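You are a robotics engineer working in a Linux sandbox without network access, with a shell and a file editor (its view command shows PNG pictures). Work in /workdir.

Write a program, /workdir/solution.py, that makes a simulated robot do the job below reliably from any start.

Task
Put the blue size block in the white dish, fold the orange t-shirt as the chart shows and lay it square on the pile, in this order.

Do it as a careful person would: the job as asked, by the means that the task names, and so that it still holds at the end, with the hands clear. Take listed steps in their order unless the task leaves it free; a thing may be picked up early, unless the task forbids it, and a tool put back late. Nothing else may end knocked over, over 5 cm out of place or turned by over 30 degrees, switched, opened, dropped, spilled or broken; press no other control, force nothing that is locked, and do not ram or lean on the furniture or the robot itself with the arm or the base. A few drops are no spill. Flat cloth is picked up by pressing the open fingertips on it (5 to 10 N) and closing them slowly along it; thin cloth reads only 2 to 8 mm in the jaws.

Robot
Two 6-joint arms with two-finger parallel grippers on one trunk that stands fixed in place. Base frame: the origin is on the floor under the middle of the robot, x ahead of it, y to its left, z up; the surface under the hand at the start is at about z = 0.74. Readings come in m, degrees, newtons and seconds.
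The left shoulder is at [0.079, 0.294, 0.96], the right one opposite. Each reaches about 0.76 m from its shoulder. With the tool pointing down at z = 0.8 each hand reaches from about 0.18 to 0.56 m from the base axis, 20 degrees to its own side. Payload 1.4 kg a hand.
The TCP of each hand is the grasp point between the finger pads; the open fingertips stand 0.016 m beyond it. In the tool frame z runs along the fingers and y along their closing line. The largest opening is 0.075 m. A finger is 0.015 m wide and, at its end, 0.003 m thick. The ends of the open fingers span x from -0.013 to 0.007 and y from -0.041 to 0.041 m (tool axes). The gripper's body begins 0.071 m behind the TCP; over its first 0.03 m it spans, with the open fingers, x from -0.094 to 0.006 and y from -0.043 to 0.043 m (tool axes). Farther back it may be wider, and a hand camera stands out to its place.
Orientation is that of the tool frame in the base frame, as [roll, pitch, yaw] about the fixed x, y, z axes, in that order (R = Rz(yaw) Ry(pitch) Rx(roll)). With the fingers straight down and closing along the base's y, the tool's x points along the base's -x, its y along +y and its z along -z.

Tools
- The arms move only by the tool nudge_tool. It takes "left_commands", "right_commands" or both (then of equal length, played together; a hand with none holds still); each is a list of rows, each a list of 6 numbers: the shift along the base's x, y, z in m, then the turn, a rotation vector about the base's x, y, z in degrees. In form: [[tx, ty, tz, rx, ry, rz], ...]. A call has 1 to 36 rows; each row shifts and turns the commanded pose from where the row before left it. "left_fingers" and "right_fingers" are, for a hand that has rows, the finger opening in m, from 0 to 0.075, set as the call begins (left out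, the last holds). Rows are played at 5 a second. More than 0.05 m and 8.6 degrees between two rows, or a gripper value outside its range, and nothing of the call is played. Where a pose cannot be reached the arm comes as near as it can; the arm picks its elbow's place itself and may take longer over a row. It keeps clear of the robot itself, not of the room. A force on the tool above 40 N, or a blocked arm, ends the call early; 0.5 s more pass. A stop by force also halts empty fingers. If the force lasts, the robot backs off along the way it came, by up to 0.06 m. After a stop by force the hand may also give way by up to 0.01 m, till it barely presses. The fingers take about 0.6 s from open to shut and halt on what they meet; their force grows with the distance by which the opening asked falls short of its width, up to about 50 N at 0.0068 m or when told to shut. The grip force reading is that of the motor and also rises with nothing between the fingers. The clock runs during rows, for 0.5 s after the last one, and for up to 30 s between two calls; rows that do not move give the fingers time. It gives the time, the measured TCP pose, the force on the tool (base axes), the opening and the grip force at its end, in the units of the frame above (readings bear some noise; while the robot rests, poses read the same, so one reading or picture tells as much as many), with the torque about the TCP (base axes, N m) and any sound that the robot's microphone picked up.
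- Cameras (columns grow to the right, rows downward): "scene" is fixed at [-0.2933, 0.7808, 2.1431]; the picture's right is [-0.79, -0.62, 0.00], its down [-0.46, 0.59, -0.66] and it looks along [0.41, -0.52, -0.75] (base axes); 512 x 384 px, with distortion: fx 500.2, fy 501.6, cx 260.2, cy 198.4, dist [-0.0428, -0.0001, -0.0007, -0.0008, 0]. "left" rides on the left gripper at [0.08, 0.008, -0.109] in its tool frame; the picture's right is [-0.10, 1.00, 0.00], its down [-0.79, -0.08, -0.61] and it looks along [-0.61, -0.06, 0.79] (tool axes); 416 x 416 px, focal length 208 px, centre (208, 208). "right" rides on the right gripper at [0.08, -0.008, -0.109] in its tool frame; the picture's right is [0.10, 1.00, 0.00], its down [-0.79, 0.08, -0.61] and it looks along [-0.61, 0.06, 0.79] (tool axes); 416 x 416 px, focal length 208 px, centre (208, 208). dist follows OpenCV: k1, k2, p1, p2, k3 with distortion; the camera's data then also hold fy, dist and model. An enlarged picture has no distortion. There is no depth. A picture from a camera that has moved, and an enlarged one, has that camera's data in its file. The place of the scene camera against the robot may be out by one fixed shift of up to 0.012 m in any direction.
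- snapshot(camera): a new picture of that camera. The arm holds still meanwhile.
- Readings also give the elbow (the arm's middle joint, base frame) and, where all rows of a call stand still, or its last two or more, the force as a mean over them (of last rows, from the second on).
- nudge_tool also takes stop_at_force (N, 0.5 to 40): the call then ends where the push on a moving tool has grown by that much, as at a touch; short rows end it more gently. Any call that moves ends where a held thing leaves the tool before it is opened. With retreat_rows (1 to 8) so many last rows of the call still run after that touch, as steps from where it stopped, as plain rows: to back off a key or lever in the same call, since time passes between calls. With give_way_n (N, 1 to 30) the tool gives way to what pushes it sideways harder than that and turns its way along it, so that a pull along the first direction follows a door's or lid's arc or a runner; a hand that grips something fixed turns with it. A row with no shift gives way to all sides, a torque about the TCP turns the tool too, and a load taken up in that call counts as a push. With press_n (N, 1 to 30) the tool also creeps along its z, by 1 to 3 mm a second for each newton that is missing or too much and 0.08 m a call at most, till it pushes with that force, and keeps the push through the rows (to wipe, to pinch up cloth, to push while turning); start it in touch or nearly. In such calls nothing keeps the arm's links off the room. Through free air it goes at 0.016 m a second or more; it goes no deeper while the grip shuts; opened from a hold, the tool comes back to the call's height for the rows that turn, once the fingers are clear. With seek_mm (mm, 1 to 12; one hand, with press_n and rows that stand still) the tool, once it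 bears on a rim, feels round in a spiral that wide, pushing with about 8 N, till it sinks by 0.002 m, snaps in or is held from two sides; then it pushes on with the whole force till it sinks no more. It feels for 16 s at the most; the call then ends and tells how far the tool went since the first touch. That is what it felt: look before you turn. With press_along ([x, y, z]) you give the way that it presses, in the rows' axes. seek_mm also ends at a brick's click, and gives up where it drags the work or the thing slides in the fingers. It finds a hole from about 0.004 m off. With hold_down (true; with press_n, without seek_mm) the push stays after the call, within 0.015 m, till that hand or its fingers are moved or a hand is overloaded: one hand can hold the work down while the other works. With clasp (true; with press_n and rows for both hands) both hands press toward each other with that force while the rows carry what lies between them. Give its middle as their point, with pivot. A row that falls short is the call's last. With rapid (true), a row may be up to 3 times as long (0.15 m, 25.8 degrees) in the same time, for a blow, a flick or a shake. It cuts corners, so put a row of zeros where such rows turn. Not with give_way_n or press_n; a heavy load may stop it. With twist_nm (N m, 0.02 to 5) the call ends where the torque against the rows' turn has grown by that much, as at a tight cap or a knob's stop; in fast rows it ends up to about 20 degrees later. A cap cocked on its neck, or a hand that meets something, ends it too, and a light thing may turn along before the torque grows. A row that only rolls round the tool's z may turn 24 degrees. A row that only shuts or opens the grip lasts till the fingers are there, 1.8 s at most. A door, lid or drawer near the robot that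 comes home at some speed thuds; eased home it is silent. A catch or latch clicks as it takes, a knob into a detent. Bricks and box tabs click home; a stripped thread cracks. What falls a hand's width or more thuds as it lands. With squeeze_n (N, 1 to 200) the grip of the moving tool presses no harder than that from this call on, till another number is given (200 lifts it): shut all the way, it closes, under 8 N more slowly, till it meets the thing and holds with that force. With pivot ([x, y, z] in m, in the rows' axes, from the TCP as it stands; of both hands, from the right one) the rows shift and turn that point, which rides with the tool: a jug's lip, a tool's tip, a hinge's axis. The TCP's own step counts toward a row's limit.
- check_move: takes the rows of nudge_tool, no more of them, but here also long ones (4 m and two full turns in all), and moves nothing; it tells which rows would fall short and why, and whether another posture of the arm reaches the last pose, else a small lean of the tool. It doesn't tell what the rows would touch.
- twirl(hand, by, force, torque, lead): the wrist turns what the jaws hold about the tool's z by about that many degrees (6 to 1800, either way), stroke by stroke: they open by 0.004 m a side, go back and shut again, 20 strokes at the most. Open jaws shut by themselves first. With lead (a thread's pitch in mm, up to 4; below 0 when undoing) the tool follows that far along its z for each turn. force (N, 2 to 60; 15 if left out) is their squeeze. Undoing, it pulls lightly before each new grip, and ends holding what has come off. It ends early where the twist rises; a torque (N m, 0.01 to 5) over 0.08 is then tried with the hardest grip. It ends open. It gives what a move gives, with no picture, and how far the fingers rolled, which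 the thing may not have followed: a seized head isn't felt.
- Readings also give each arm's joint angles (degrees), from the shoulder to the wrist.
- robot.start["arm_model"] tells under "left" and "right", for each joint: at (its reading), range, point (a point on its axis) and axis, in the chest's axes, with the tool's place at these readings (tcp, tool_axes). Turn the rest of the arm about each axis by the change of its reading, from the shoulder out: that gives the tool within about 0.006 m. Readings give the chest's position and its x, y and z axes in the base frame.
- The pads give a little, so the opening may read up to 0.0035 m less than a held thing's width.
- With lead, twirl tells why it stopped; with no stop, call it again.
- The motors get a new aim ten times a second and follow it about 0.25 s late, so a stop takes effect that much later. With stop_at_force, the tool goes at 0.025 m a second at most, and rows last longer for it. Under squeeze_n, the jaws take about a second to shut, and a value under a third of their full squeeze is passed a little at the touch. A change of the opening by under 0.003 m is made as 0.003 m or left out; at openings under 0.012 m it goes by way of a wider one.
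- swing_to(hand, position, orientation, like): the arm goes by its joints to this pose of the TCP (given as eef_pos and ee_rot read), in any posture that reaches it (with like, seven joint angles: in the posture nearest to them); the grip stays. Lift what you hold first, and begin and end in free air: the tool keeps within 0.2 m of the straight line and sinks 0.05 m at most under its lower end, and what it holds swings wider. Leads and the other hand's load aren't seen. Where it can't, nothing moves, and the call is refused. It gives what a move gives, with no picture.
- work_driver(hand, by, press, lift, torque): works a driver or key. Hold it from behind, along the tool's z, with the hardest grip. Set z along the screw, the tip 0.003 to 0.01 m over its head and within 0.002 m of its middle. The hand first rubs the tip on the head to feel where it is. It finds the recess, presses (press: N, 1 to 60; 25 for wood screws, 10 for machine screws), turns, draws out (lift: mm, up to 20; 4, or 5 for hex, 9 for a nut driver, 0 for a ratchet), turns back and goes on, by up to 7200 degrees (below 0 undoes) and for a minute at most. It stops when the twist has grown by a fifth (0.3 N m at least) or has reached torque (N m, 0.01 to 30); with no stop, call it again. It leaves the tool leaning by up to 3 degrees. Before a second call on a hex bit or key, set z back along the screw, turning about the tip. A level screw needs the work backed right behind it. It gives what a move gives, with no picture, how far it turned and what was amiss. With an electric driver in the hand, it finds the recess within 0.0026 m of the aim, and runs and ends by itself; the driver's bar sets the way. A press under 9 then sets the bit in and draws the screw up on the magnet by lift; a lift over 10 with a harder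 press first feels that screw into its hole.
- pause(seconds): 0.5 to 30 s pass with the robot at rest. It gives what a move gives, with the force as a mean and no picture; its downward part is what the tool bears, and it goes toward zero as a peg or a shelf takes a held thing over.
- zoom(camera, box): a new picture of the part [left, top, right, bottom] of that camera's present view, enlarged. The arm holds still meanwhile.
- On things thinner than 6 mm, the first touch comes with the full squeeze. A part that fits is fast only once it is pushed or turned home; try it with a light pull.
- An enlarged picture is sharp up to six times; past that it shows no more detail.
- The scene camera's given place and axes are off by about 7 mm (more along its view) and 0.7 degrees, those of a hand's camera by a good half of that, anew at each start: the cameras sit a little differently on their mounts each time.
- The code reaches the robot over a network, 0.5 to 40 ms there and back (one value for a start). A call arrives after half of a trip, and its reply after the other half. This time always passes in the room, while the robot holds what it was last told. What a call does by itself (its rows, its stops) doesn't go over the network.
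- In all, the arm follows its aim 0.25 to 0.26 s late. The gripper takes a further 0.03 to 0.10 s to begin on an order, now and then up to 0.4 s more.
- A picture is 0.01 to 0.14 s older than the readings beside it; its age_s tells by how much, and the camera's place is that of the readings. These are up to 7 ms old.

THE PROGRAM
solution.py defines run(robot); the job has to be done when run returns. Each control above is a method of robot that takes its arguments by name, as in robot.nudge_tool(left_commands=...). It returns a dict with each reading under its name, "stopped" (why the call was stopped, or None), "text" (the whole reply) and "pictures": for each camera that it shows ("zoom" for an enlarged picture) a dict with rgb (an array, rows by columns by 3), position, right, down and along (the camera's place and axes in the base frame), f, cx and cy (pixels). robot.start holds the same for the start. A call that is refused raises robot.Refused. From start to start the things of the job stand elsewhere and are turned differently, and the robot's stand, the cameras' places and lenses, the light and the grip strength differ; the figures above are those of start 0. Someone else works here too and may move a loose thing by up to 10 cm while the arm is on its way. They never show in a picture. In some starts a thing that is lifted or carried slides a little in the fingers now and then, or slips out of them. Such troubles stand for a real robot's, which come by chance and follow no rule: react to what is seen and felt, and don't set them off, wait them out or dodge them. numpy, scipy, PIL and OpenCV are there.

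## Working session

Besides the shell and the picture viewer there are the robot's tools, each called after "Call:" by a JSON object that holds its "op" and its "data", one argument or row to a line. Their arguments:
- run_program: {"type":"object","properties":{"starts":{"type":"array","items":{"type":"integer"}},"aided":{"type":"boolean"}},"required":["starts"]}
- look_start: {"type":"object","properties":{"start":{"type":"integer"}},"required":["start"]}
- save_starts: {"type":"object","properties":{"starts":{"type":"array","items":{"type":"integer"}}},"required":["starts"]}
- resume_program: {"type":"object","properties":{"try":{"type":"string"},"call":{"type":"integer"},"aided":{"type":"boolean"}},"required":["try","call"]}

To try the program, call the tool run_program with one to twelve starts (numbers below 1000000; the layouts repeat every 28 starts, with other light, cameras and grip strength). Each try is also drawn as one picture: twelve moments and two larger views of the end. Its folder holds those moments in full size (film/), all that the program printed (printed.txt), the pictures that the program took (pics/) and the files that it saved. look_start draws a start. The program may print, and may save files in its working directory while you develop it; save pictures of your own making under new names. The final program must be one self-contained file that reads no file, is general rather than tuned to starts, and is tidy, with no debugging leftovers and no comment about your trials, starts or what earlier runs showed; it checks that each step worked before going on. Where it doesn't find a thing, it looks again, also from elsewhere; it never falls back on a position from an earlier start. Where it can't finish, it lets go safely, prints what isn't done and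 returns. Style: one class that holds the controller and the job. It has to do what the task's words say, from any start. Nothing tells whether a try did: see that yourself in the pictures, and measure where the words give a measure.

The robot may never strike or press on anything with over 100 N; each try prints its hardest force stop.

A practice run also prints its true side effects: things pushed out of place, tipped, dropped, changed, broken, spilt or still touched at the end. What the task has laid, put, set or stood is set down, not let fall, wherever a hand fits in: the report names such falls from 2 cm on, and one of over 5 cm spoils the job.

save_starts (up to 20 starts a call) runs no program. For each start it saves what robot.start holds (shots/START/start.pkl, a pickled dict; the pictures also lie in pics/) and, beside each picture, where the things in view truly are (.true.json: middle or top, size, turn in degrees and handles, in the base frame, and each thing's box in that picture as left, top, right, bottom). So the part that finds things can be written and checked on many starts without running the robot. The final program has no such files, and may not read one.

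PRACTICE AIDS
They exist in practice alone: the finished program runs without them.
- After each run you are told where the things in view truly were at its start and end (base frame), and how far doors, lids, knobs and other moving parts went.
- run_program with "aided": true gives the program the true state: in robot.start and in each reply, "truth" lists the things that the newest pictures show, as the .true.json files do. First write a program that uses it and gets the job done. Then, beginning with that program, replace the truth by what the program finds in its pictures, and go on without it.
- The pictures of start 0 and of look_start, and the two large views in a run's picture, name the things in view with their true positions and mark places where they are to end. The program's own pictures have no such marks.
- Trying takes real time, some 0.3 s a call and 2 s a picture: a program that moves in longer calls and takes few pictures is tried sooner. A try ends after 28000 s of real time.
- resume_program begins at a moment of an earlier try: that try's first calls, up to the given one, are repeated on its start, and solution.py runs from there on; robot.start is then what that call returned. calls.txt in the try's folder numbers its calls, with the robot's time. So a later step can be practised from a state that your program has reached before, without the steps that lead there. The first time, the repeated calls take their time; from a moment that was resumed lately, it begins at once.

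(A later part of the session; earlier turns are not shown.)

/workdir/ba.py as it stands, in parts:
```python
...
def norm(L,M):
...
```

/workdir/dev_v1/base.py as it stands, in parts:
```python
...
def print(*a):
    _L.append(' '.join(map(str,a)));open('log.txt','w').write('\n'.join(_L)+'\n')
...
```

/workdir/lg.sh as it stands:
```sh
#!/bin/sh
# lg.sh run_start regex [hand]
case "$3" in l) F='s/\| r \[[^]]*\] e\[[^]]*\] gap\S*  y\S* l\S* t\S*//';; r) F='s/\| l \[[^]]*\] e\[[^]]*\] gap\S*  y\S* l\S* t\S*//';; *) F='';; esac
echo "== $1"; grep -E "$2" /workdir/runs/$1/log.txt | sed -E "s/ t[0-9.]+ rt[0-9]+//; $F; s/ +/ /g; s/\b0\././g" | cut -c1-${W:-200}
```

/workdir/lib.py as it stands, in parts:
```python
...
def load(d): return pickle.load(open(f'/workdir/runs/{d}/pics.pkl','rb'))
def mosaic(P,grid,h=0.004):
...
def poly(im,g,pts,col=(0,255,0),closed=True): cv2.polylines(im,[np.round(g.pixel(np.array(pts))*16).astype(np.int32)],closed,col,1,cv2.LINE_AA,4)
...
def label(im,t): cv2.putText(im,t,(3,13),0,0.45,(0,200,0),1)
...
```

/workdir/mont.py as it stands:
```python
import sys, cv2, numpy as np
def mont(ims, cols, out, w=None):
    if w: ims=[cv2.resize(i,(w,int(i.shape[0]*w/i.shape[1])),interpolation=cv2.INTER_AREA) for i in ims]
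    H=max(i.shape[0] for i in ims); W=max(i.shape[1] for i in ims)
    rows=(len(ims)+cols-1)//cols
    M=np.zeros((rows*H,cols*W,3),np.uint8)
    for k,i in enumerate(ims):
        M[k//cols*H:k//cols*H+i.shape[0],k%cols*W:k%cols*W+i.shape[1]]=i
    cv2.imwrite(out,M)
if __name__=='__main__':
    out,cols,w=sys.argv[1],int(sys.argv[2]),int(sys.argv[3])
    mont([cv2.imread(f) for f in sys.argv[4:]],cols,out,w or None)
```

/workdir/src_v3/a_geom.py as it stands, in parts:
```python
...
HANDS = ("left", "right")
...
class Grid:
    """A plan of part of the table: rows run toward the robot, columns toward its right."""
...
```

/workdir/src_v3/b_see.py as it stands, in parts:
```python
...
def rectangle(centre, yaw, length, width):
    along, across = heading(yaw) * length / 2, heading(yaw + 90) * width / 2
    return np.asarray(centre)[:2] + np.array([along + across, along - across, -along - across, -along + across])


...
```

Call:
{"op": "run_program", "data": {
  "starts": [0,1,2,3,4,5,6,7,8,9,10,18],
  "aided": true
}}

```text
start 0: the program ran to its end; ended at 333 s after 199 calls; force stops 0; side effects: none; picture: runs/029_start0/film.png
truly, at the start (base frame, m): blue size block middle [0.284, -0.052, 0.791], turned -78.0 degrees; white dish top [0.57, -0.211, 0.744], turned -86.0 degrees; orange t-shirt middle [0.4, 0.198, 0.762], its own corners (two of the hem, then the upper outer ends) [[0.355, 0.185, 0.746], [0.371, 0.196, 0.741], [0.457, 0.143, 0.741], [0.287, 0.295, 0.743]], the middle of its top edge [0.463, 0.262, 0.742], 21% lying open; folded orange t-shirt middle [0.319, -0.051, 0.771], turned -83.0 degrees; folded orange t-shirt middle [0.331, -0.041, 0.75], turned -85.0 degrees; white dish middle [0.57, -0.211, 0.751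], turned -86.0 degrees; folding chart middle [0.741, -0.091, 0.873], turned -92.0 degrees
truly, at the end (base frame, m): blue size block middle [0.568, -0.208, 0.754], turned -87.0 degrees; white dish top [0.57, -0.211, 0.744], turned -86.0 degrees; orange t-shirt middle [0.3, -0.12, 0.797], its own corners (two of the hem, then the upper outer ends) [[0.405, -0.028, 0.8], [0.427, -0.098, 0.785], [0.3, -0.12, 0.8], [0.35, -0.086, 0.786]], the middle of its top edge [0.42, -0.162, 0.783], 28% lying open; yellow cloth middle [0.377, 0.719, 0.757], its own corners [[0.457, 0.797, 0.743], [0.441, 0.756, 0.743], [0.286, 0.663, 0.743], [0.302, 0.802, 0.743]], 35% lying open; folded orange t-shirt middle [0.3, -0.115, 0.771], turned -87.0 degrees

start 1: the program ran to its end; ended at 85 s after 50 calls; force stops 1, the hardest at 40 N; side effects: club tee is still touched; picture: runs/029_start1/film.png
truly, at the start (base frame, m): blue size block middle [0.288, -0.155, 0.791], turned -68.0 degrees; white dish top [0.55, -0.18, 0.744], turned -90.0 degrees; orange t-shirt middle [0.417, 0.228, 0.762], its own corners (two of the hem, then the upper outer ends) [[0.369, 0.227, 0.746], [0.388, 0.233, 0.741], [0.457, 0.159, 0.741], [0.332, 0.35, 0.744]], the middle of its top edge [0.494, 0.273, 0.742], 21% lying open; folded orange t-shirt middle [0.322, -0.149, 0.771], turned -73.0 degrees; folded orange t-shirt middle [0.331, -0.136, 0.75], turned -76.0 degrees; white dish middle [0.55, -0.18, 0.751], turned -90.0 degrees
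truly, at the end (base frame, m): blue size block middle [0.549, -0.173, 0.754], turned -90.0 degrees; white dish top [0.55, -0.18, 0.744], turned -90.0 degrees; orange t-shirt middle [0.411, 0.234, 0.777], its own corners (two of the hem, then the upper outer ends) [[0.368, 0.228, 0.746], [0.387, 0.235, 0.741], [0.457, 0.159, 0.741], [0.32, 0.326, 0.849]], the middle of its top edge [0.489, 0.281, 0.742], 20% lying open; folded orange t-shirt middle [0.322, -0.149, 0.771], turned -73.0 degrees; folded orange t-shirt middle [0.331, -0.136, 0.75], turned -76.0 degrees; white dish middle [0.55, -0.18, 0.751], turned -90.0 degrees; yellow cloth middle [0.378, 0.719, 0.757], its own corners [[0.458, 0.797, 0.743], [0.441, 0.756, 0.743], [0.286, 0.663, 0.743], [0.302, 0.802, 0.743]], 35% lying open
<run_path>.Trouble: a move with the shirt was stopped: stopped in row 5 (left hand): the force on the tool passed its limit at 40 N (the readings are

start 2: the program ran to its end; ended at 300 s after 169 calls; force stops 0; side effects: none; picture: runs/029_start2/film.png
truly, at the start (base frame, m): blue size block middle [0.42, -0.168, 0.791], turned -93.0 degrees; white dish top [0.694, -0.183, 0.744], turned -83.0 degrees; orange t-shirt middle [0.589, 0.2, 0.762], its own corners (two of the hem, then the upper outer ends) [[0.545, 0.216, 0.746], [0.565, 0.216, 0.741], [0.603, 0.121, 0.741], [0.555, 0.345, 0.743]], the middle of its top edge [0.678, 0.215, 0.742], 21% lying open; folded orange t-shirt middle [0.454, -0.176, 0.771], turned -97.0 degrees; folded orange t-shirt middle [0.463, -0.18, 0.75], turned -100.0 degrees; white dish middle [0.694, -0.183, 0.751], turned -83.0 degrees
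truly, at the end (base frame, m): blue size block middle [0.691, -0.177, 0.754], turned -74.0 degrees; white dish top [0.694, -0.183, 0.744], turned -83.0 degrees; orange t-shirt middle [0.418, -0.18, 0.794], its own corners (two of the hem, then the upper outer ends) [[0.56, -0.092, 0.791], [0.492, -0.237, 0.79], [0.459, -0.135, 0.794], [0.413, -0.241, 0.806]], the middle of its top edge [0.551, -0.215, 0.783], 29% lying open; yellow cloth middle [0.527, 0.719, 0.757], its own corners [[0.607, 0.797, 0.743], [0.591, 0.756, 0.743], [0.436, 0.663, 0.743], [0.452, 0.802, 0.743]], 35% lying open; folded orange t-shirt middle [0.454, -0.176, 0.771], turned -97.0 degrees

start 3: the program ran to its end; ended at 314 s after 191 calls; force stops 0; side effects: none; picture: runs/029_start3/film.png
truly, at the start (base frame, m): blue size block middle [0.323, -0.114, 0.791], turned -70.0 degrees; white dish top [0.587, -0.16, 0.744], turned -79.0 degrees; orange t-shirt middle [0.353, 0.189, 0.762], its own corners (two of the hem, then the upper outer ends) [[0.307, 0.199, 0.746], [0.327, 0.201, 0.741], [0.376, 0.112, 0.741], [0.301, 0.328, 0.743]], the middle of its top edge [0.439, 0.214, 0.742], 21% lying open; folded orange t-shirt middle [0.357, -0.109, 0.771], turned -75.0 degrees; folded orange t-shirt middle [0.367, -0.096, 0.75], turned -78.0 degrees; white dish middle [0.587, -0.16, 0.751], turned -79.0 degrees
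truly, at the end (base frame, m): blue size block middle [0.587, -0.159, 0.754], turned -78.0 degrees; white dish top [0.587, -0.16, 0.744], turned -79.0 degrees; orange t-shirt middle [0.34, -0.124, 0.795], its own corners (two of the hem, then the upper outer ends) [[0.416, -0.03, 0.788], [0.462, -0.16, 0.785], [0.366, -0.078, 0.806], [0.413, -0.099, 0.798]], the middle of its top edge [0.467, -0.121, 0.783], 29% lying open; yellow cloth middle [0.427, 0.719, 0.757], its own corners [[0.507, 0.797, 0.743], [0.491, 0.756, 0.743], [0.336, 0.663, 0.743], [0.352, 0.802, 0.743]], 35% lying open; folded orange t-shirt middle [0.357, -0.109, 0.771], turned -75.0 degrees; folded orange t-shirt middle [0.367, -0.096, 0.75], turned -78.0 degrees

start 4: the program ran to its end; ended at 276 s after 170 calls; force stops 0; side effects: none; picture: runs/029_start4/film.png
truly, at the start (base frame, m): blue size block middle [0.293, -0.258, 0.791], turned -72.0 degrees; white dish top [0.56, -0.222, 0.744], turned -91.0 degrees; orange t-shirt middle [0.365, 0.081, 0.762], its own corners (two of the hem, then the upper outer ends) [[0.321, 0.098, 0.746], [0.341, 0.097, 0.741], [0.378, 0.002, 0.741], [0.332, 0.226, 0.743]], the middle of its top edge [0.454, 0.095, 0.742], 21% lying open; folded orange t-shirt middle [0.327, -0.253, 0.771], turned -77.0 degrees; folded orange t-shirt middle [0.338, -0.24, 0.75], turned -79.0 degrees; white dish middle [0.56, -0.222, 0.751], turned -91.0 degrees; folding chart middle [0.733, -0.221, 0.873], turned -93.0 degrees
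truly, at the end (base frame, m): blue size block middle [0.559, -0.223, 0.754], turned -90.0 degrees; white dish top [0.56, -0.222, 0.744], turned -91.0 degrees; orange t-shirt middle [0.289, -0.257, 0.798], its own corners (two of the hem, then the upper outer ends) [[0.405, -0.164, 0.789], [0.392, -0.233, 0.788], [0.283, -0.249, 0.807], [0.325, -0.26, 0.798]], the middle of its top edge [0.4, -0.228, 0.805], 25% lying open; yellow cloth middle [0.378, 0.619, 0.757], its own corners [[0.458, 0.697, 0.743], [0.441, 0.656, 0.743], [0.286, 0.563, 0.743], [0.302, 0.702, 0.743]], 35% lying open; folded orange t-shirt middle [0.327, -0.253, 0.771], turned -77.0 degrees

start 5: the program ran to its end; ended at 298 s after 179 calls; force stops 0; side effects: none; picture: runs/029_start5/film.png
truly, at the start (base frame, m): blue size block middle [0.279, -0.148, 0.791], turned -89.0 degrees; white dish top [0.54, -0.167, 0.744], turned -98.0 degrees; orange t-shirt middle [0.307, 0.169, 0.762], its own corners (two of the hem, then the upper outer ends) [[0.26, 0.161, 0.746], [0.278, 0.171, 0.741], [0.358, 0.107, 0.741], [0.206, 0.278, 0.743]], the middle of its top edge [0.376, 0.226, 0.742], 21% lying open; folded orange t-shirt middle [0.313, -0.154, 0.771], turned -94.0 degrees; folded orange t-shirt middle [0.323, -0.154, 0.75], turned -96.0 degrees; white dish middle [0.54, -0.167, 0.751], turned -98.0 degrees
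truly, at the end (base frame, m): blue size block middle [0.541, -0.165, 0.754], turned -99.0 degrees; white dish top [0.54, -0.167, 0.744], turned -98.0 degrees; orange t-shirt middle [0.294, -0.162, 0.797], its own corners (two of the hem, then the upper outer ends) [[0.402, -0.133, 0.804], [0.352, -0.19, 0.802], [0.327, -0.123, 0.803], [0.357, -0.186, 0.813]], the middle of its top edge [0.417, -0.162, 0.783], 26% lying open; yellow cloth middle [0.378, 0.719, 0.757], its own corners [[0.458, 0.797, 0.743], [0.441, 0.756, 0.743], [0.286, 0.663, 0.743], [0.302, 0.802, 0.743]], 35% lying open; folded orange t-shirt middle [0.313, -0.154, 0.771], turned -94.0 degrees; folded orange t-shirt middle [0.323, -0.154, 0.75], turned -96.0 degrees

start 6: the program ran to its end; ended at 312 s after 192 calls; force stops 0; side effects: none; picture: runs/029_start6/film.png
truly, at the start (base frame, m): blue size block middle [0.356, -0.117, 0.791], turned -87.0 degrees; white dish top [0.623, -0.213, 0.744], turned -68.0 degrees; orange t-shirt middle [0.477, 0.188, 0.762], its own corners (two of the hem, then the upper outer ends) [[0.43, 0.191, 0.746], [0.449, 0.196, 0.741], [0.511, 0.116, 0.741], [0.404, 0.317, 0.743]], the middle of its top edge [0.558, 0.226, 0.742], 21% lying open; folded orange t-shirt middle [0.39, -0.121, 0.771], turned -92.0 degrees; folded orange t-shirt middle [0.399, -0.12, 0.75], turned -95.0 degrees
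truly, at the end (base frame, m): blue size block middle [0.619, -0.212, 0.754], turned -69.0 degrees; white dish top [0.625, -0.212, 0.744], turned -68.0 degrees; orange t-shirt middle [0.365, -0.126, 0.797], its own corners (two of the hem, then the upper outer ends) [[0.464, -0.078, 0.783], [0.439, -0.17, 0.792], [0.395, -0.072, 0.81], [0.432, -0.113, 0.783]], the middle of its top edge [0.512, -0.133, 0.783], 27% lying open; yellow cloth middle [0.478, 0.719, 0.757], its own corners [[0.558, 0.797, 0.743], [0.541, 0.756, 0.743], [0.386, 0.663, 0.743], [0.402, 0.802, 0.743]], 35% lying open; folded orange t-shirt middle [0.39, -0.121, 0.771], turned -92.0 degrees; folded orange t-shirt middle [0.399, -0.12, 0.75], turned -95.0 degrees

start 7: the program ran to its end; ended at 305 s after 183 calls; force stops 0; side effects: none; picture: runs/029_start7/film.png
truly, at the start (base frame, m): blue size block middle [0.348, -0.192, 0.791], turned -85.0 degrees; white dish top [0.622, -0.335, 0.744], turned -112.0 degrees; orange t-shirt middle [0.416, 0.055, 0.762], its own corners (two of the hem, then the upper outer ends) [[0.369, 0.053, 0.746], [0.387, 0.06, 0.741], [0.457, -0.014, 0.741], [0.33, 0.176, 0.744]], the middle of its top edge [0.492, 0.101, 0.742], 21% lying open; folded orange t-shirt middle [0.383, -0.195, 0.771], turned -90.0 degrees; folded orange t-shirt middle [0.392, -0.191, 0.75], turned -92.0 degrees
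truly, at the end (base frame, m): blue size block middle [0.618, -0.331, 0.754], turned -112.0 degrees; white dish top [0.622, -0.335, 0.744], turned -112.0 degrees; orange t-shirt middle [0.36, -0.184, 0.798], its own corners (two of the hem, then the upper outer ends) [[0.418, -0.148, 0.785], [0.453, -0.251, 0.785], [0.422, -0.141, 0.807], [0.402, -0.119, 0.796]], the middle of its top edge [0.5, -0.166, 0.783], 29% lying open; yellow cloth middle [0.482, 0.61, 0.755], its own corners [[0.558, 0.697, 0.743], [0.542, 0.656, 0.743], [0.406, 0.526, 0.743], [0.386, 0.688, 0.743]], 38% lying open; orange dusting brush middle [0.287, 0.735, 0.782], turned -90.0 degrees; folded orange t-shirt middle [0.383, -0.195, 0.771], turned -90.0 degrees; folded orange t-shirt middle [0.392, -0.191, 0.75], turned -92.0 degrees

start 8: the program ran to its end; ended at 297 s after 154 calls; force stops 0; side effects: none; picture: runs/029_start8/film.png
truly, at the start (base frame, m): blue size block middle [0.314, -0.212, 0.791], turned -95.0 degrees; white dish top [0.596, -0.114, 0.744], turned -90.0 degrees; orange t-shirt middle [0.48, 0.174, 0.762], its own corners (two of the hem, then the upper outer ends) [[0.437, 0.193, 0.746], [0.456, 0.191, 0.741], [0.487, 0.094, 0.741], [0.457, 0.32, 0.743]], the middle of its top edge [0.569, 0.181, 0.742], 21% lying open; folded orange t-shirt middle [0.348, -0.222, 0.771], turned -100.0 degrees; folded orange t-shirt middle [0.357, -0.226, 0.75], turned -103.0 degrees; white dish middle [0.596, -0.114, 0.751], turned -90.0 degrees
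truly, at the end (base frame, m): blue size block middle [0.594, -0.11, 0.754], turned -90.0 degrees; white dish top [0.596, -0.114, 0.744], turned -90.0 degrees; orange t-shirt middle [0.495, 0.195, 0.748], its own corners (two of the hem, then the upper outer ends) [[0.572, 0.024, 0.759], [0.327, 0.031, 0.772], [0.284, 0.234, 0.741], [0.677, 0.356, 0.76]], the middle of its top edge [0.497, 0.398, 0.744], 69% lying open; folded orange t-shirt middle [0.348, -0.222, 0.771], turned -100.0 degrees; folded orange t-shirt middle [0.357, -0.226, 0.75], turned -103.0 degrees; yellow cloth middle [0.428, 0.664, 0.756], its own corners [[0.508, 0.746, 0.743], [0.491, 0.706, 0.743], [0.341, 0.603, 0.743], [0.352, 0.752, 0.743]], 38% lying open
<run_path>.Trouble: the shirt could not be spread

start 9: the program ran to its end; ended at 316 s after 189 calls; force stops 0; side effects: none; picture: runs/029_start9/film.png
truly, at the start (base frame, m): blue size block middle [0.365, -0.237, 0.791], turned -83.0 degrees; white dish top [0.626, -0.211, 0.744], turned -81.0 degrees; orange t-shirt middle [0.509, 0.139, 0.762], its own corners (two of the hem, then the upper outer ends) [[0.462, 0.133, 0.746], [0.48, 0.141, 0.741], [0.556, 0.074, 0.741], [0.413, 0.252, 0.744]], the middle of its top edge [0.581, 0.191, 0.742], 21% lying open; folded orange t-shirt middle [0.399, -0.239, 0.771], turned -88.0 degrees; folded orange t-shirt middle [0.408, -0.234, 0.75], turned -91.0 degrees; white dish middle [0.626, -0.211, 0.751], turned -81.0 degrees
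truly, at the end (base frame, m): blue size block middle [0.62, -0.211, 0.754], turned -81.0 degrees; white dish top [0.626, -0.211, 0.744], turned -81.0 degrees; orange t-shirt middle [0.383, -0.24, 0.797], its own corners (two of the hem, then the upper outer ends) [[0.455, -0.144, 0.783], [0.446, -0.299, 0.783], [0.427, -0.191, 0.799], [0.447, -0.228, 0.786]], the middle of its top edge [0.53, -0.237, 0.768], 31% lying open; yellow cloth middle [0.492, 0.604, 0.755], its own corners [[0.555, 0.705, 0.743], [0.543, 0.658, 0.743], [0.447, 0.501, 0.743], [0.371, 0.649, 0.743]], 39% lying open; orange dusting brush middle [0.287, 0.735, 0.782], turned -90.0 degrees; red oil bottle middle [0.287, 0.8, 0.784], turned -90.0 degrees; folded orange t-shirt middle [0.399, -0.239, 0.771], turned -88.0 degrees; folded orange t-shirt middle [0.408, -0.234, 0.75], turned -91.0 degrees; purple bed glue middle [0.287, 0.865, 0.787], turned -90.0 degrees

start 10: the program ran to its end; ended at 315 s after 187 calls; force stops 0; side effects: none; picture: runs/029_start10/film.png
truly, at the start (base frame, m): blue size block middle [0.336, -0.214, 0.791], turned -98.0 degrees; white dish top [0.598, -0.186, 0.744], turned -90.0 degrees; orange t-shirt middle [0.438, 0.18, 0.762], its own corners (two of the hem, then the upper outer ends) [[0.392, 0.19, 0.746], [0.412, 0.192, 0.741], [0.461, 0.103, 0.741], [0.387, 0.319, 0.743]], the middle of its top edge [0.524, 0.205, 0.742], 21% lying open; folded orange t-shirt middle [0.369, -0.225, 0.771], turned -103.0 degrees; folded orange t-shirt middle [0.378, -0.228, 0.75], turned -106.0 degrees; white dish middle [0.598, -0.186, 0.751], turned -90.0 degrees
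truly, at the end (base frame, m): blue size block middle [0.594, -0.185, 0.754], turned -91.0 degrees; white dish top [0.597, -0.186, 0.744], turned -90.0 degrees; orange t-shirt middle [0.345, -0.227, 0.798], its own corners (two of the hem, then the upper outer ends) [[0.469, -0.177, 0.796], [0.403, -0.279, 0.788], [0.396, -0.173, 0.8], [0.383, -0.275, 0.808]], the middle of its top edge [0.476, -0.23, 0.783], 26% lying open; yellow cloth middle [0.427, 0.719, 0.757], its own corners [[0.507, 0.797, 0.743], [0.491, 0.756, 0.743], [0.336, 0.663, 0.743], [0.352, 0.802, 0.743]], 35% lying open; folded orange t-shirt middle [0.369, -0.225, 0.771], turned -103.0 degrees; folded orange t-shirt middle [0.378, -0.228, 0.75], turned -106.0 degrees

start 18: the program ran to its end; ended at 312 s after 189 calls; force stops 0; side effects: none; picture: runs/029_start18/film.png
truly, at the start (base frame, m): blue size block middle [0.427, -0.051, 0.791], turned -102.0 degrees; white dish top [0.7, -0.203, 0.744], turned -91.0 degrees; orange t-shirt middle [0.532, 0.275, 0.762], its own corners (two of the hem, then the upper outer ends) [[0.488, 0.257, 0.746], [0.504, 0.269, 0.741], [0.595, 0.225, 0.741], [0.409, 0.358, 0.743]], the middle of its top edge [0.587, 0.345, 0.742], 21% lying open; folded orange t-shirt middle [0.459, -0.064, 0.771], turned -106.0 degrees; folded orange t-shirt middle [0.469, -0.064, 0.75], turned -109.0 degrees
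truly, at the end (base frame, m): blue size block middle [0.699, -0.196, 0.754], turned -87.0 degrees; white dish top [0.701, -0.203, 0.744], turned -91.0 degrees; orange t-shirt middle [0.442, -0.062, 0.798], its own corners (two of the hem, then the upper outer ends) [[0.502, -0.04, 0.801], [0.424, -0.088, 0.797], [0.5, -0.096, 0.796], [0.51, -0.083, 0.79]], the middle of its top edge [0.594, -0.063, 0.768], 31% lying open; yellow cloth middle [0.527, 0.719, 0.757], its own corners [[0.607, 0.797, 0.743], [0.591, 0.756, 0.743], [0.436, 0.663, 0.743], [0.452, 0.802, 0.743]], 35% lying open
```

```bash
cd /workdir; cat t3.py t7.py t8.py t9.py; python3 t3.py v/a.png 0.001 4 029_start{0,2,3,4,5,6,7,9,10,18}:done:0.055
```

```text
"""t3.py out step cols run:tags[:h] ... top views centred on the shirt"""
from lib import *
out,step,cols=sys.argv[1],float(sys.argv[2]),int(sys.argv[3]);ims=[]
for a in sys.argv[4:]:
    r,tags,*h=a.split(':');h=float(h[0]) if h else 0.005
    for d in sorted(glob.glob(f'runs/{r}' if 'start' in r else f'runs/{r}_*')):
      if not os.path.exists(d+'/pics.pkl'): continue
      A=load(d[5:])
      for tag in tags.split(','):
        P=[p for p in A if p['tag']==tag and p['hand'] in HANDS]
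        if not P: continue
        P=[p for p in P if p['call']>P[-1]['call']-8]
        T=P[-1]['truth'];t=T.get('orange t-shirt')
        if h>0.03: c=find_pile(P).origin if 'pile' not in T else T['pile']['centre'];g=Grid((c[0]-.17,c[0]+.17),(c[1]-.16,c[1]+.16),step)
        else:
            m=largest_patch(ndimage.binary_opening((plan_view(P,WORK_PLACE,h)>0.5)&(WORK_PLACE.places[...,1]>-0.02),np.ones((9,9))));c=WORK_PLACE.places[m].mean(0) if m.any() else (0.45,0.2)
            rx,ry={'strip':(.15,.29),'packet':(.15,.18),'one':(.24,.29)}.get(tag,(.3,.3));g=Grid((c[0]-rx,c[0]+rx),(c[1]-ry,c[1]+ry),step)
        im=mosaic(P,g,h)
        if h>0.03 and 'pile' in T: poly(im,g,rectangle(c,T['pile']['yaw'],0.215,0.244))
        if t:
            for n,q in zip(['H1','H2','S2','S1','N'],t['own_corners']+[t['neck']]): dot(im,g,q,name=n)
        label(im,d[5:]+' '+tag);ims.append(im)
mont(ims,cols,out)
"""t7.py out step cols run:tag[:k] ... views in the frame self.shirt of that moment, with the ideal outline; k-th group of pictures"""
from lib import *
out,step,cols=sys.argv[1],float(sys.argv[2]),int(sys.argv[3]);ims=[]
class FG(Grid):
    def __init__(s,F,u,v,step):
        s.F=F;s.c=np.array([u[1],v[1]]);s.step=step;s.shape=(round((u[1]-u[0])/step),round((v[1]-v[0])/step))
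        s.places=F.place(s.c-step*np.moveaxis(np.indices(s.shape),0,-1))
    def pixel(s,p): return ((s.c-s.F.uv(p))/s.step)[...,::-1]
def groups(P):
    G=[]
    for p in P:
        if G and p['call']-G[-1][-1]['call']<=3 and len(G[-1])<3: G[-1].append(p)
        else: G.append([p])
    return G
for a in sys.argv[4:]:
    r,tags,*k=a.split(':');k=int(k[0]) if k else 0
    for d in sorted(glob.glob(f'runs/{r}' if 'start' in r else f'runs/{r}_*'),key=lambda d:int(d.split('start')[1]) if os.path.isdir(d) else 0):
      if not os.path.exists(d+'/pics.pkl'): continue
      A=load(d[5:]);ST=pickle.load(open(d+'/states.pkl','rb'))
      for tag in tags.split(','):
        G=groups([p for p in A if p['tag']==tag and p['hand'] in HANDS])
        if len(G)<=k or not G: continue
        P=G[k];c=min([n for n in ST if n>=P[-1]['call']]);F=Frame(*ST[c]['state']['shirt'][1:])
        u,v={'flat':((-.29,.29),(-.04,.53)),'one':((-.15,.29),(-.04,.53)),'packet':((-.15,.15),(-.05,.3))}.get(tag,((-.15,.15),(-.04,.53)))
        if os.environ.get('UV'): u,v=eval(os.environ['UV'])
        g=FG(F,u,v,step);im=mosaic(P,g,0.005)
        if tag in('flat','one'): poly(im,g,F.place(PATTERN),(255,255,0))
        L=0.245 if tag=='packet' else 0.484
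        poly(im,g,F.place([(-.1,0),(.1,0),(.1,L),(-.1,L)]))
        t=P[-1]['truth'].get('orange t-shirt')
        if t:
            for n,q in zip(['H1','H2','S2','S1','N'],t['own_corners']+[t['neck']]): dot(im,g,q,name=n)
        label(im,d[5:]+' '+tag);ims.append(im)
mont(ims,cols,out)
"""t8.py out step cols run:tag:hand[:half[:h]] views centred where that hand pinched next"""
from lib import *
out,step,cols=sys.argv[1],float(sys.argv[2]),int(sys.argv[3]);ims=[]
for a in sys.argv[4:]:
    r,tag,hand,*o=a.split(':');half=float(o[0]) if o else .08;h=float(o[1]) if len(o)>1 else .005
    for d in sorted(glob.glob(f'runs/{r}' if 'start' in r else f'runs/{r}_*'),key=lambda d:int(d.split('start')[1]) if os.path.isdir(d) else 0):
      if not os.path.exists(d+'/pics.pkl'): continue
      A=load(d[5:]);ST=pickle.load(open(d+'/states.pkl','rb'))
      G=[]
      for p in [p for p in A if p['tag']==tag and p['hand'] in HANDS]:
        if G and p['call']-G[-1][-1]['call']<=3 and len(G[-1])<3: G[-1].append(p)
        else: G.append([p])
      for P in G:
        c=[n for n in sorted(ST) if n>P[-1]['call'] and ST[n]['state']['opening'][hand]==0]
        if not c or c[0]-P[-1]['call']>6: continue
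        st=ST[c[0]]['state'];pl,R=st['aim'][hand];op=ST[max(n for n in ST if n<c[0])]['state']['opening'][hand]
        g=around(pl,half,step);im=mosaic(P,g,h)
        for sg in(1,-1):
            f=pl+sg*R[:,1]*op/2;poly(im,g,[f+R[:,0]*.0075,f-R[:,0]*.0075],(0,255,255),False)
        t=P[-1]['truth'].get('orange t-shirt')
        if t:
            for n,q in zip(['H1','H2','S2','S1','N'],t['own_corners']+[t['neck']]): dot(im,g,q,name=n)
        L=[l for l in open(d+'/log.txt') if l.startswith(f'#{c[0]} ')]
        gap=L[0].split('| '+hand[0])[1].split('gap')[1].split()[0] if L else ''
        label(im,d[5:]+' '+gap);ims.append(im)
mont(ims,cols,out)
"""t9.py out cols width run:tag:hand ... raw pictures"""
from lib import *
out,cols,w=sys.argv[1],int(sys.argv[2]),int(sys.argv[3]);ims=[]
for a in sys.argv[4:]:
    r,tags,hand,*k=a.split(':')
    for d in sorted(glob.glob(f'runs/{r}' if 'start' in r else f'runs/{r}_*'),key=lambda d:int(d.split('start')[1]) if os.path.isdir(d) else 0):
      if not os.path.exists(d+'/pics.pkl'): continue
      P=[p for p in load(d[5:]) if p['tag'] in tags.split(',') and p['hand']==hand]
      if k and P: P=[P[int(k[0])]]
      for p in P:
        im=np.ascontiguousarray(p['rgb'][...,::-1]);im=cv2.resize(im,(w,w*im.shape[0]//im.shape[1]),interpolation=cv2.INTER_CUBIC);label(im,d[5:]+' '+p['tag']);ims.append(im)
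mont(ims,cols,out)
```

View /workdir/v/a.png

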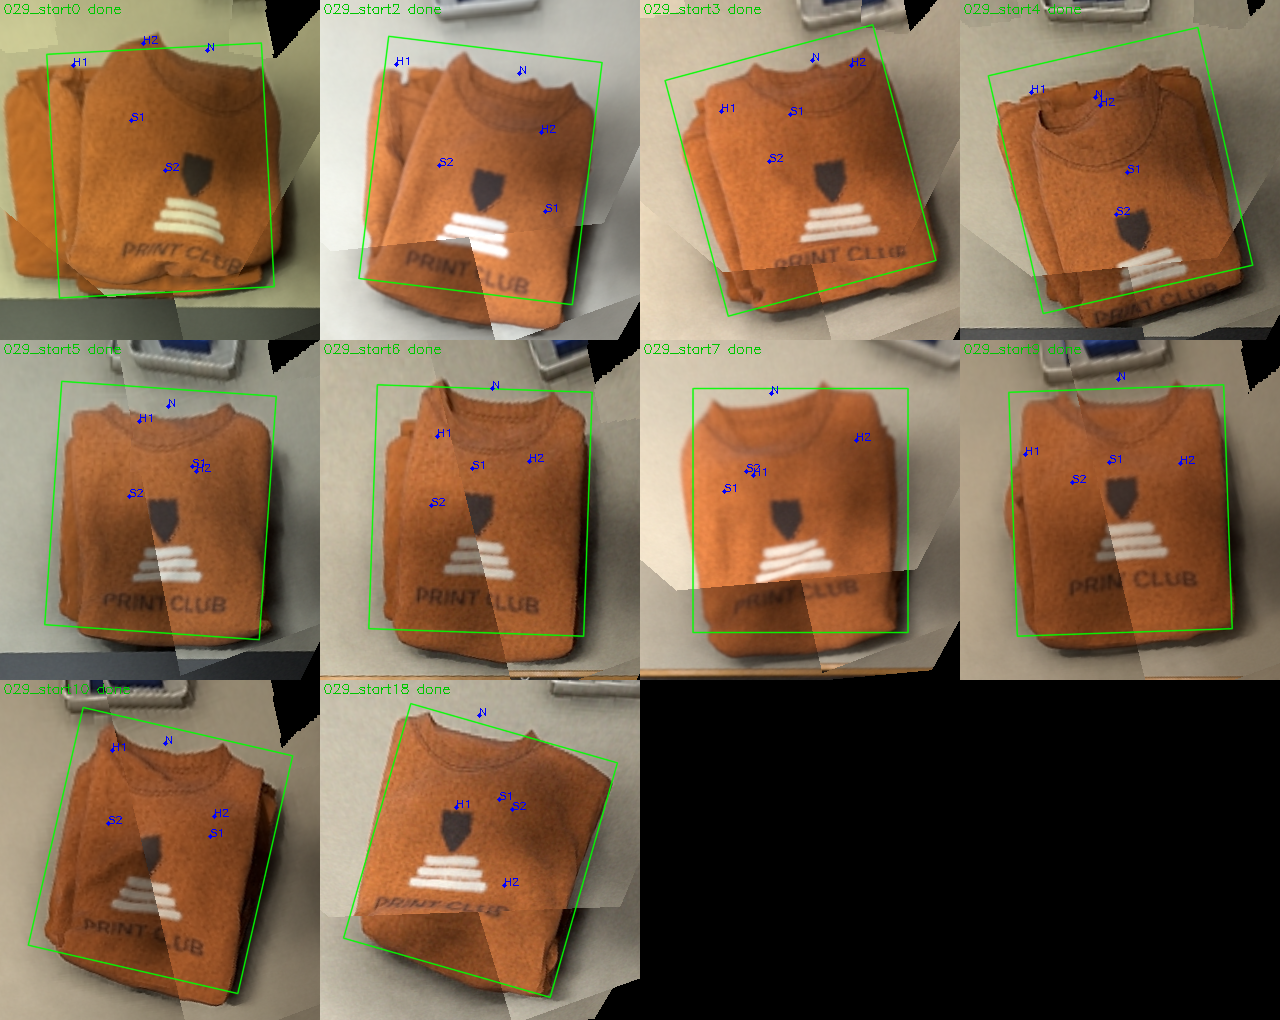

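```bash
cd /workdir && for s in 0 1 2 3 4 5 6 7 8 9 10 18; do W=170 ./lg.sh 029_start$s "PINCH|AREA|STOP|COLLAR|END" | sed 's/PINCH //' | tr '\n' ';' | sed 's/\[[^]]*\] \([lr]\) /\1 /g'; echo; done
```

```text
== 029_start0;shake l 2.9 y-6 l-0 t-0 F8;shake r 3.4 y62 l8 t1 F12;H1 l 2.3 y-42 l-0 t0 F4;AREA spread .149;AREA flat .149;flat l 3.6 y-90 l-2 t3 F8 r 4.2 y90 l6 t-1 F3;AREA one .115;one l 3.8 y14 l31 t0 F4 r 2.7 y43 l26 t0 F3;AREA strip .087;strip l 4.0 y-11 l-1 t9 F4;strip r 1.9 y-1 l17 t11 F2;strip r 1.9 y-1 l16 t10 F7;strip r 2.5 y-1 l17 t11 F1;END [.413 .122] 83.7 .451 [ .055 -.065];COLLAR [.217 .217] truth .173;AREA packet .045;packet l 5.5 y-11 l4 t8 F5;packet r .0 y9 l17 t10 F2;packet r 3.8 y9 l21 t12 F4;packet r 4.8 y9 l24 t13 F4;END [.421 .07 ] 94.0 .232 [ .079 -.058];
== 029_start1;shake l 2.7 y-17 l-0 t0 F6;STOP shake stopped in row 5 (left hand): the force on the tool passed its limit at 40 N (the readings are from after the ;
== 029_start2;shake l 3.2 y-40 l1 t0 F14;shake r 6.7 y77 l0 t-0 F11;H1 l 3.5 y-42 l0 t-0 F3;AREA spread .163;AREA flat .163;flat l 2.3 y-97 l-1 t2 F7 r 5.2 y83 l0 t-1 F3;AREA one .121;one l 3.5 y5 l29 t-0 F13 r 4.3 y34 l26 t1 F1;AREA strip .089;strip l 3.8 y-2 l28 t7 F14;strip r 5.8 y14 l17 t11 F8;END [ .481 -.008] 98.4 .483 [ .087 -.08 ];COLLAR [.252 .246] truth .237;AREA packet .05;packet l 6.7 y-14 l26 t7 F2;packet r 9.0 y9 l17 t11 F4;END [ .474 -.007] 93.7 .249 [ .083 -.078];
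== 029_start3;shake l 5.5 y-33 l0 t-0 F9;shake r 3.4 y69 l3 t-0 F13;H1 l 2.9 y-42 l0 t0 F3;AREA spread .165;AREA flat .164;flat l 2.6 y-93 l-5 t2 F8 r 4.3 y86 l1 t-1 F4;AREA one .122;one l 3.4 y12 l30 t0 F2 r 2.4 y42 l33 t-3 F4;AREA strip .085;strip l 4.1 y-5 l8 t8 F5;strip r 1.9 y6 l16 t10 F3;strip r 2.4 y6 l17 t10 F4;strip r 4.3 y3 l17 t12 F7;END [.434 .052] 90.6 .481 [ .062 -.066];COLLAR [.241 .227] truth .226;AREA packet .046;packet l 5.3 y-16 l9 t8 F3;packet r 7.4 y5 l17 t12 F3;END [.419 .04 ] 89.4 .244 [ .083 -.082];
== 029_start4;shake l 2.8 y-40 l-0 t-0 F7;shake r 4.6 y71 l0 t-0 F8;H1 l 3.2 y-42 l-0 t0 F3;AREA spread .145;AREA flat .145;flat l 3.2 y-89 l-1 t3 F12 r 4.9 y90 l0 t-1 F4;AREA one .106;one l 4.6 y1 l28 t-0 F4 r 4.6 y34 l27 t0 F2;AREA strip .068;strip l 3.2 y-8 l10 t8 F2;strip r 4.6 y4 l30 t12 F3;END [ .422 -.005] 87.7 .444 [ .048 -.054];COLLAR [.249 .249] truth .192;AREA packet .039;packet l 4.9 y-24 l12 t8 F3;packet r 6.3 y-3 l18 t12 F6;END [ .396 -.026] 81.2 .253 [ .079 -.06 ];
== 029_start5;shake l 3.6 y-6 l-25 t-0 F6;shake r 3.0 y63 l0 t-0 F12;H1 l 4.0 y-42 l-0 t-0 F2;H1 l 2.9 y-42 l-0 t-0 F3;AREA spread .164;AREA flat .164;flat l 2.5 y-91 l-1 t3 F9 r 3.8 y85 l1 t-1 F5;AREA one .123;one l 5.1 y5 l31 t-0 F4 r 2.7 y31 l28 t0 F0;AREA strip .082;strip l 4.4 y7 l16 t5 F5;strip r 4.6 y4 l26 t13 F1;END [ .432 -.01 ] 88.6 .475 [ .053 -.049];COLLAR [.254 .249] truth .238;AREA packet .045;packet l 6.1 y-18 l15 t7 F4;packet r 8.2 y3 l17 t12 F3;END [ .42 -.003] 87.9 .244 [ .084 -.076];
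== 029_start6;shake l 2.7 y-23 l0 t-0 F5;shake r 3.0 y64 l1 t-1 F9;H1 l 2.7 y-42 l0 t0 F3;AREA spread .165;AREA flat .165;flat l 2.4 y-96 l-2 t2 F7 r 3.3 y84 l0 t-1 F3;AREA one .124;one l 3.9 y9 l26 t-0 F16 r 3.0 y34 l27 t0 F5;AREA strip .084;strip l 3.3 y-6 l7 t8 F4;strip r 2.1 y5 l17 t11 F4;strip r 2.7 y5 l17 t10 F4;strip r 3.3 y5 l17 t11 F4;END [.425 .026] 89.6 .478 [ .066 -.066];COLLAR [.23 .23] truth .236;AREA packet .046;packet l 6.3 y-19 l10 t8 F6;packet r 7.5 y1 l18 t12 F4;END [.427 .011] 86.0 .263 [ .077 -.068];
== 029_start7;shake l 2.7 y-16 l0 t-0 F4;shake r 3.7 y72 l1 t-1 F4;H1 l 2.4 y-42 l0 t0 F3;AREA spread .158;AREA flat .158;flat l 2.4 y-90 l-1 t4 F9 r 4.4 y90 l1 t-1 F8;AREA one .115;one l 4.1 y4 l29 t-0 F4 r 2.7 y33 l27 t0 F2;AREA strip .08;strip l 2.7 y-9 l12 t8 F4;strip l 4.1 y-9 l10 t8 F15;strip r 2.0 y2 l26 t12 F3;strip r 2.7 y2 l29 t12 F9;strip r 3.1 y2 l29 t13 F3;END [ .418 -.018] 86.4 .472 [ .047 -.047];COLLAR [.262 .243] truth .249;AREA packet .048;packet l 5.1 y-20 l18 t8 F3;packet r 7.5 y1 l18 t12 F4;END [ .433 -.022] 85.7 .259 [ .085 -.076];
== 029_start8;shake l 4.0 y-44 l0 t1 F6;shake r 3.4 y68 l1 t0 F8;H1 l 6.2 y-42 l-0 t0 F7;AREA spread .06;AREA diag .06;spread l 3.4 y2 l36 t-0 F2 r 3.4 y50 l1 t1 F3;H1 l 4.7 y-42 l-0 t0 F3;H1 l 3.7 y-42 l0 t-0 F2;H1 l 4.7 y-42 l0 t0 F2;H1 l 3.4 y-42 l-0 t0 F3;AREA spread .059;AREA diag .059;spread l 2.2 y4 l49 t1 F1 r 3.1 y50 l1 t0 F4;H1 l 2.5 y-42 l-0 t-0 F3;AREA spread .128;
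== 029_start9;shake l 3.0 y-13 l0 t-0 F5;shake r 2.7 y62 l0 t0 F8;H1 l 3.0 y-42 l0 t0 F4;AREA spread .167;AREA flat .167;flat l 2.4 y-93 l-2 t3 F11 r 3.0 y87 l0 t-1 F3;AREA one .124;one l 3.0 y6 l26 t0 F3 r 2.7 y31 l26 t0 F2;AREA strip .091;strip l 3.3 y-5 l19 t7 F8;strip r 2.1 y6 l17 t10 F3;strip r 2.1 y6 l17 t10 F4;strip r 3.0 y6 l17 t11 F1;END [ .44 -.022] 90.5 .482 [ .077 -.069];COLLAR [.266 .254] truth .259;AREA packet .051;packet l 5.7 y-14 l20 t7 F3;packet r 6.9 y7 l18 t12 F4;END [ .45 -.015] 91.9 .263 [ .087 -.081];
== 029_start10;shake l 2.9 y-33 l0 t0 F4;shake r 3.4 y66 l0 t-0 F3;H1 l 2.9 y-42 l0 t0 F3;AREA spread .157;AREA flat .158;flat l 2.4 y-92 l-1 t4 F11 r 3.4 y88 l1 t-1 F3;AREA one .114;one l 3.2 y4 l26 t0 F13 r 3.0 y35 l27 t0 F2;AREA strip .08;strip l 4.3 y3 l28 t7 F13;strip r 1.8 y17 l17 t10 F2;strip r 2.2 y17 l18 t10 F3;strip r 2.2 y17 l18 t11 F2;END [ .491 -.022] 101.6 .482 [ .081 -.061];COLLAR [.266 .25 ] truth .242;AREA packet .046;packet l 5.0 y-1 l31 t7 F6;packet r 6.7 y21 l19 t12 F4;END [ .509 -.022] 104.4 .261 [ .079 -.076];STOP packet out of reach;
== 029_start18;shake l 2.9 y3 l0 t-0 F3;shake r 4.5 y70 l19 t-0 F12;H1 l 1.9 y-42 l0 t0 F3;AREA spread .134;AREA flat .135;flat l 4.8 y-87 l-1 t3 F8 r 3.8 y92 l16 t-0 F16;AREA one .107;one l 4.2 y11 l36 t0 F7 r 4.2 y44 l28 t0 F4;AREA strip .078;strip l 3.8 y-6 l-0 t8 F4;strip r 2.2 y2 l23 t12 F1;strip r 1.9 y3 l27 t13 F4;strip r 2.9 y3 l29 t13 F2;END [.432 .122] 88.6 .434 [ .055 -.047];COLLAR [.221 .202] truth .192;AREA packet .05;packet l 5.1 y-20 l4 t8 F3;packet r 8.3 y1 l17 t12 F7;END [.412 .071] 85.5 .25 [ .081 -.083];
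```

```bash
cd /workdir && W=260 ./lg.sh 029_start1 "^#4[3-9]|^#5|STOP|PINCH" l; python3 - <<'EOF'
import pickle
ST=pickle.load(open('/workdir/runs/029_start0/states.pkl','rb'))
last=None
for n in sorted(ST):
    t=ST[n]['truth'].get('pile');b=ST[n]['truth'].get('blue size block')
    k=(t and t['centre'],b and b['centre'])
    if k!=last: print(n,ST[n]['state']['tag'],k);last=k
EOF
```

```text
== 029_start1
#43 block | l [.32 .401 1.007] e[ 0 1 -3] gap75.0 y-0 l1 t1 
#45 shake | l [.32 .401 1.007] e[ 0 2 -3] gap75.0 y-0 l1 t1 
#46 S1 | l [.357 .289 .903] e[-2 1 0] gap75.0 y-18 l-10 t-0 
#48 shake | l [.338 .321 .742] e[1 0 9] gap35.0 y-17 l-0 t0 
#49 shake | l [.337 .322 .742] e[1 1 7] gap2.7 y-17 l-0 t0 
PINCH shake [.035 .007] l 2.7 y-17 l-0 t0 F6
STOP shake stopped in row 5 (left hand): the force on the tool passed its limit at 40 N (the readings are from after the 
#50 shake | l [.335 .318 .855] e[0 0 0] gap2.7 y-3 l-1 t-1 stopped in row 5 (left hand): the force on the tool passed its limit at 40 N (the readings are from after the stop); the commanded pose is now the measured one stopped in row 5 (left hand): the force o
1 survey ([0.319, -0.051, 0.771], [0.284, -0.052, 0.791])
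31 pick ([0.319, -0.051, 0.771], [0.366, -0.014, 0.791])
43 pick ([0.319, -0.051, 0.771], [0.365, -0.011, 0.791])
44 block ([0.319, -0.051, 0.771], [0.364, -0.013, 0.856])
45 block ([0.319, -0.051, 0.771], [0.534, -0.227, 0.907])
47 block ([0.319, -0.051, 0.771], [0.531, -0.206, 0.907])
49 put ([0.319, -0.051, 0.771], [0.567, -0.207, 0.791])
50 put ([0.319, -0.051, 0.771], [0.568, -0.208, 0.754])
137 strip ([0.3, -0.116, 0.771], [0.568, -0.208, 0.754])
168 packet ([0.301, -0.114, 0.771], [0.568, -0.208, 0.754])
169 packet ([0.3, -0.115, 0.771], [0.568, -0.208, 0.754])
```

```bash
cd /workdir && grep -A3 "^#50" runs/029_start1/log.txt | cut -c1-900; tail -3 runs/029_start1/calls.txt | cut -c1-1200; python3 - <<'EOF'
from lib import *
A=load('029_start0');ims=[]
g=Grid((0.15,0.55),(-0.3,0.3),0.002)
for p in A:
    if p['hand'] in HANDS and 49<=p['call']<=140:
        im=mosaic([p],g,0.04);poly(im,g,rectangle((0.319,-0.051),-83,0.215,0.244));label(im,f"{p['call']} {p['tag']}");ims.append(im)
mont(ims,6,'v/a.png')
EOF
```

```text
#50 t84.6 rt397 shake | l [0.335 0.318 0.855] e[0 0 0] gap2.7  y-3 l-1 t-1 | r [ 0.251 -0.28   0.984] e[0 0 0] gap75.0  y30 l0 t-0 stopped in row 5 (left hand): the force on the tool passed its limit at 40 N (the readings are from after the stop); the commanded pose is now the measured one stopped in row 5 (left hand): the force on the tool passed its limit at 40 N (the readings are from after the stop); the commanded pose is now the measured one
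Traceback (most recent call last):
  File "solution.py", line 1255, in run
    try: d.go()
48 81.8 s nudge_tool
49 82.9 s nudge_tool
50 84.6 s nudge_tool
```

View /workdir/v/a.png

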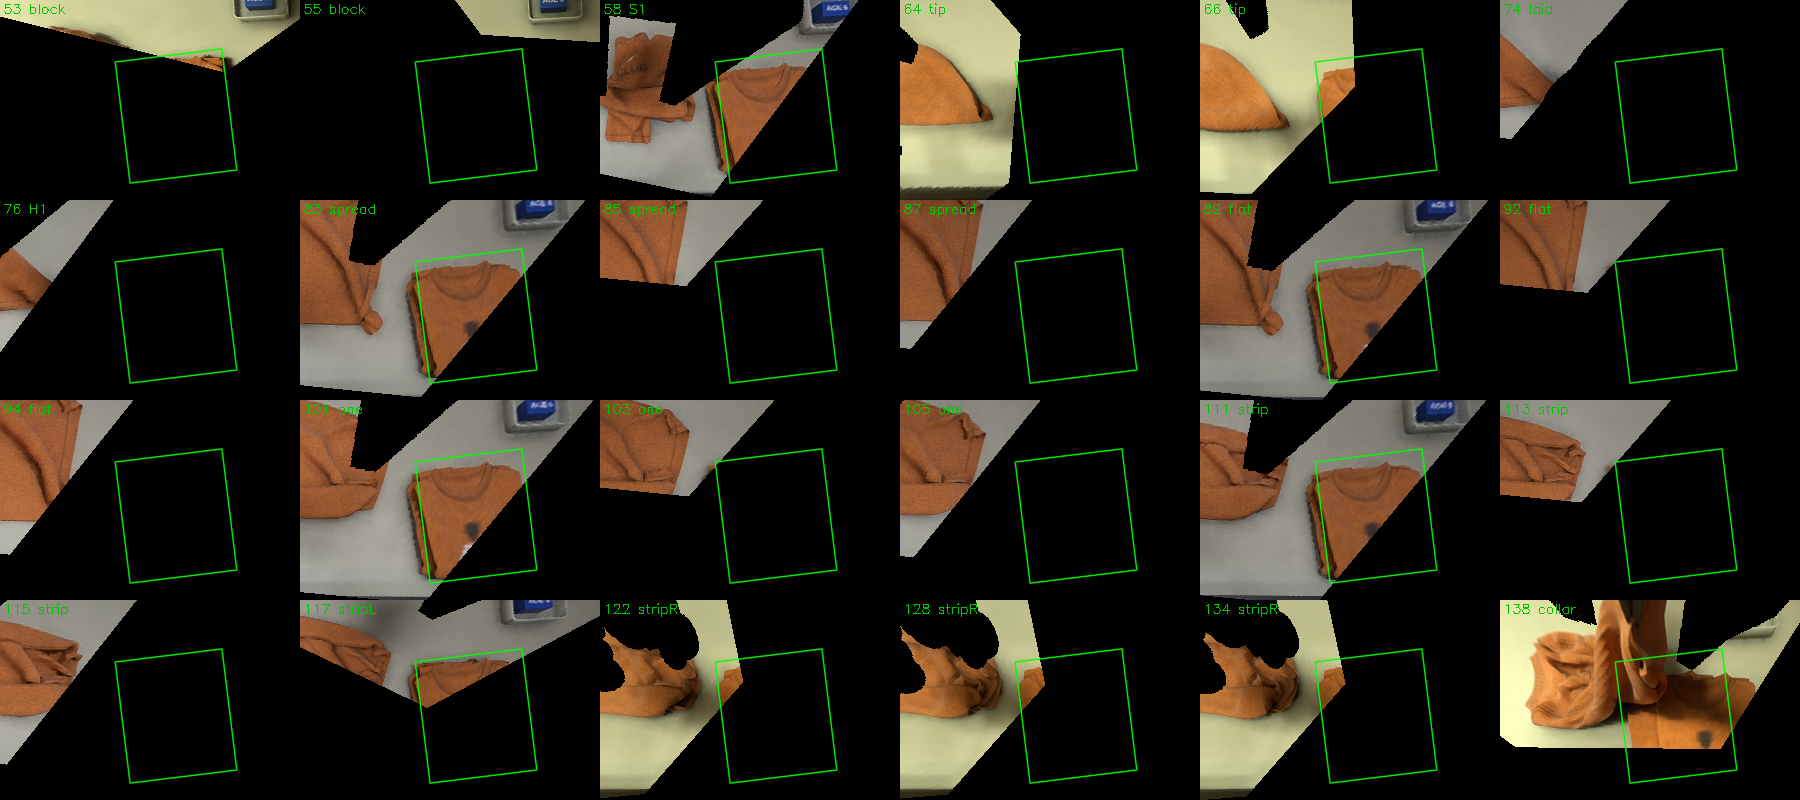

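```bash
cd /workdir && W=230 ./lg.sh 029_start0 "^#13[2-9]"; ls runs/029_start0; cat runs/029_start0/printed.txt | head; python3 - <<'EOF'
import pickle,glob
for d in sorted(glob.glob('/workdir/runs/02[6-9]_start*')):
    try: ST=pickle.load(open(d+'/states.pkl','rb'))
    except Exception: continue
    import numpy as np
    last=None
    for n in sorted(ST):
        t=ST[n]['truth'].get('pile')
        if not t: continue
        c=np.array(t['centre'])
        if last is not None and np.linalg.norm(c-last)>0.003: print(d[-12:],n,ST[n]['state']['tag'],(c-last).round(3))
        last=c
EOF
```

```text
== 029_start0
#132 stripR | l [.47 .138 .753] e[ 2 1 -3] gap4.0 y-7 l18 t-39 | r [.344 .146 .897] e[1 0 5] gap75.0 y45 l22 t10 
#133 stripR | l [.471 .138 .756] e[3 1 0] gap4.0 y-8 l17 t-39 | r [.341 .146 .891] e[-1 0 -1] gap75.0 y46 l22 t11 
#135 strip | l [.472 .139 .756] e[3 2 0] gap4.0 y-13 l6 t-41 | r [.354 .149 .75 ] e[ 1 1 17] gap54.2 y-1 l16 t11 
#136 strip | l [.472 .139 .756] e[3 2 0] gap4.0 y-13 l6 t-41 | r [.355 .151 .748] e[1 3 8] gap2.5 y-1 l17 t11 
#137 strip | l [ .451 -.055 .914] e[ 2 0 -1] gap4.0 y-11 l5 t-27 | r [ .331 -.042 .915] e[0 0 0] gap2.3 y-1 l19 t25 
calls.txt
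film
film.png
log.txt
pics
pics.pkl
printed.txt
solution.py
states.pkl
s/026_start6 140 strip [-0.005 -0.007  0.   ]
s/026_start6 158  [-0.001 -0.004  0.   ]
/027_start18 124 packet [ 0.     0.    -0.004]
/027_start18 125 packet [0.    0.    0.004]
s/027_start5 119 strip [-0.014 -0.033  0.   ]
s/027_start7 30 pick [ 0.     0.    -0.003]
s/027_start7 32 block [0.    0.    0.003]
s/028_start1 108 strip [-0.001 -0.009  0.   ]
s/028_start1 115 strip [ 0.     0.    -0.003]
s/028_start1 116 strip [0.    0.    0.003]
/028_start18 121 strip [ 0.005 -0.024  0.   ]
s/028_start5 124 strip [-0.001 -0.004  0.   ]
s/028_start6 31 pick [ 0.     0.    -0.003]
s/028_start6 104 strip [ 0.     0.    -0.006]
s/028_start6 105 strip [-0.002 -0.002  0.006]
s/028_start6 106 strip [-0.008 -0.01   0.   ]
s/028_start7 31 pick [ 0.     0.    -0.003]
s/029_start0 137 strip [-0.019 -0.065  0.   ]
```

```bash
cd /workdir && python3 t7.py v/a.png 0.0016 5 029_start{0,2,3,4,5,6,7,9,10,18}:flat
```

```text
(no output)
```

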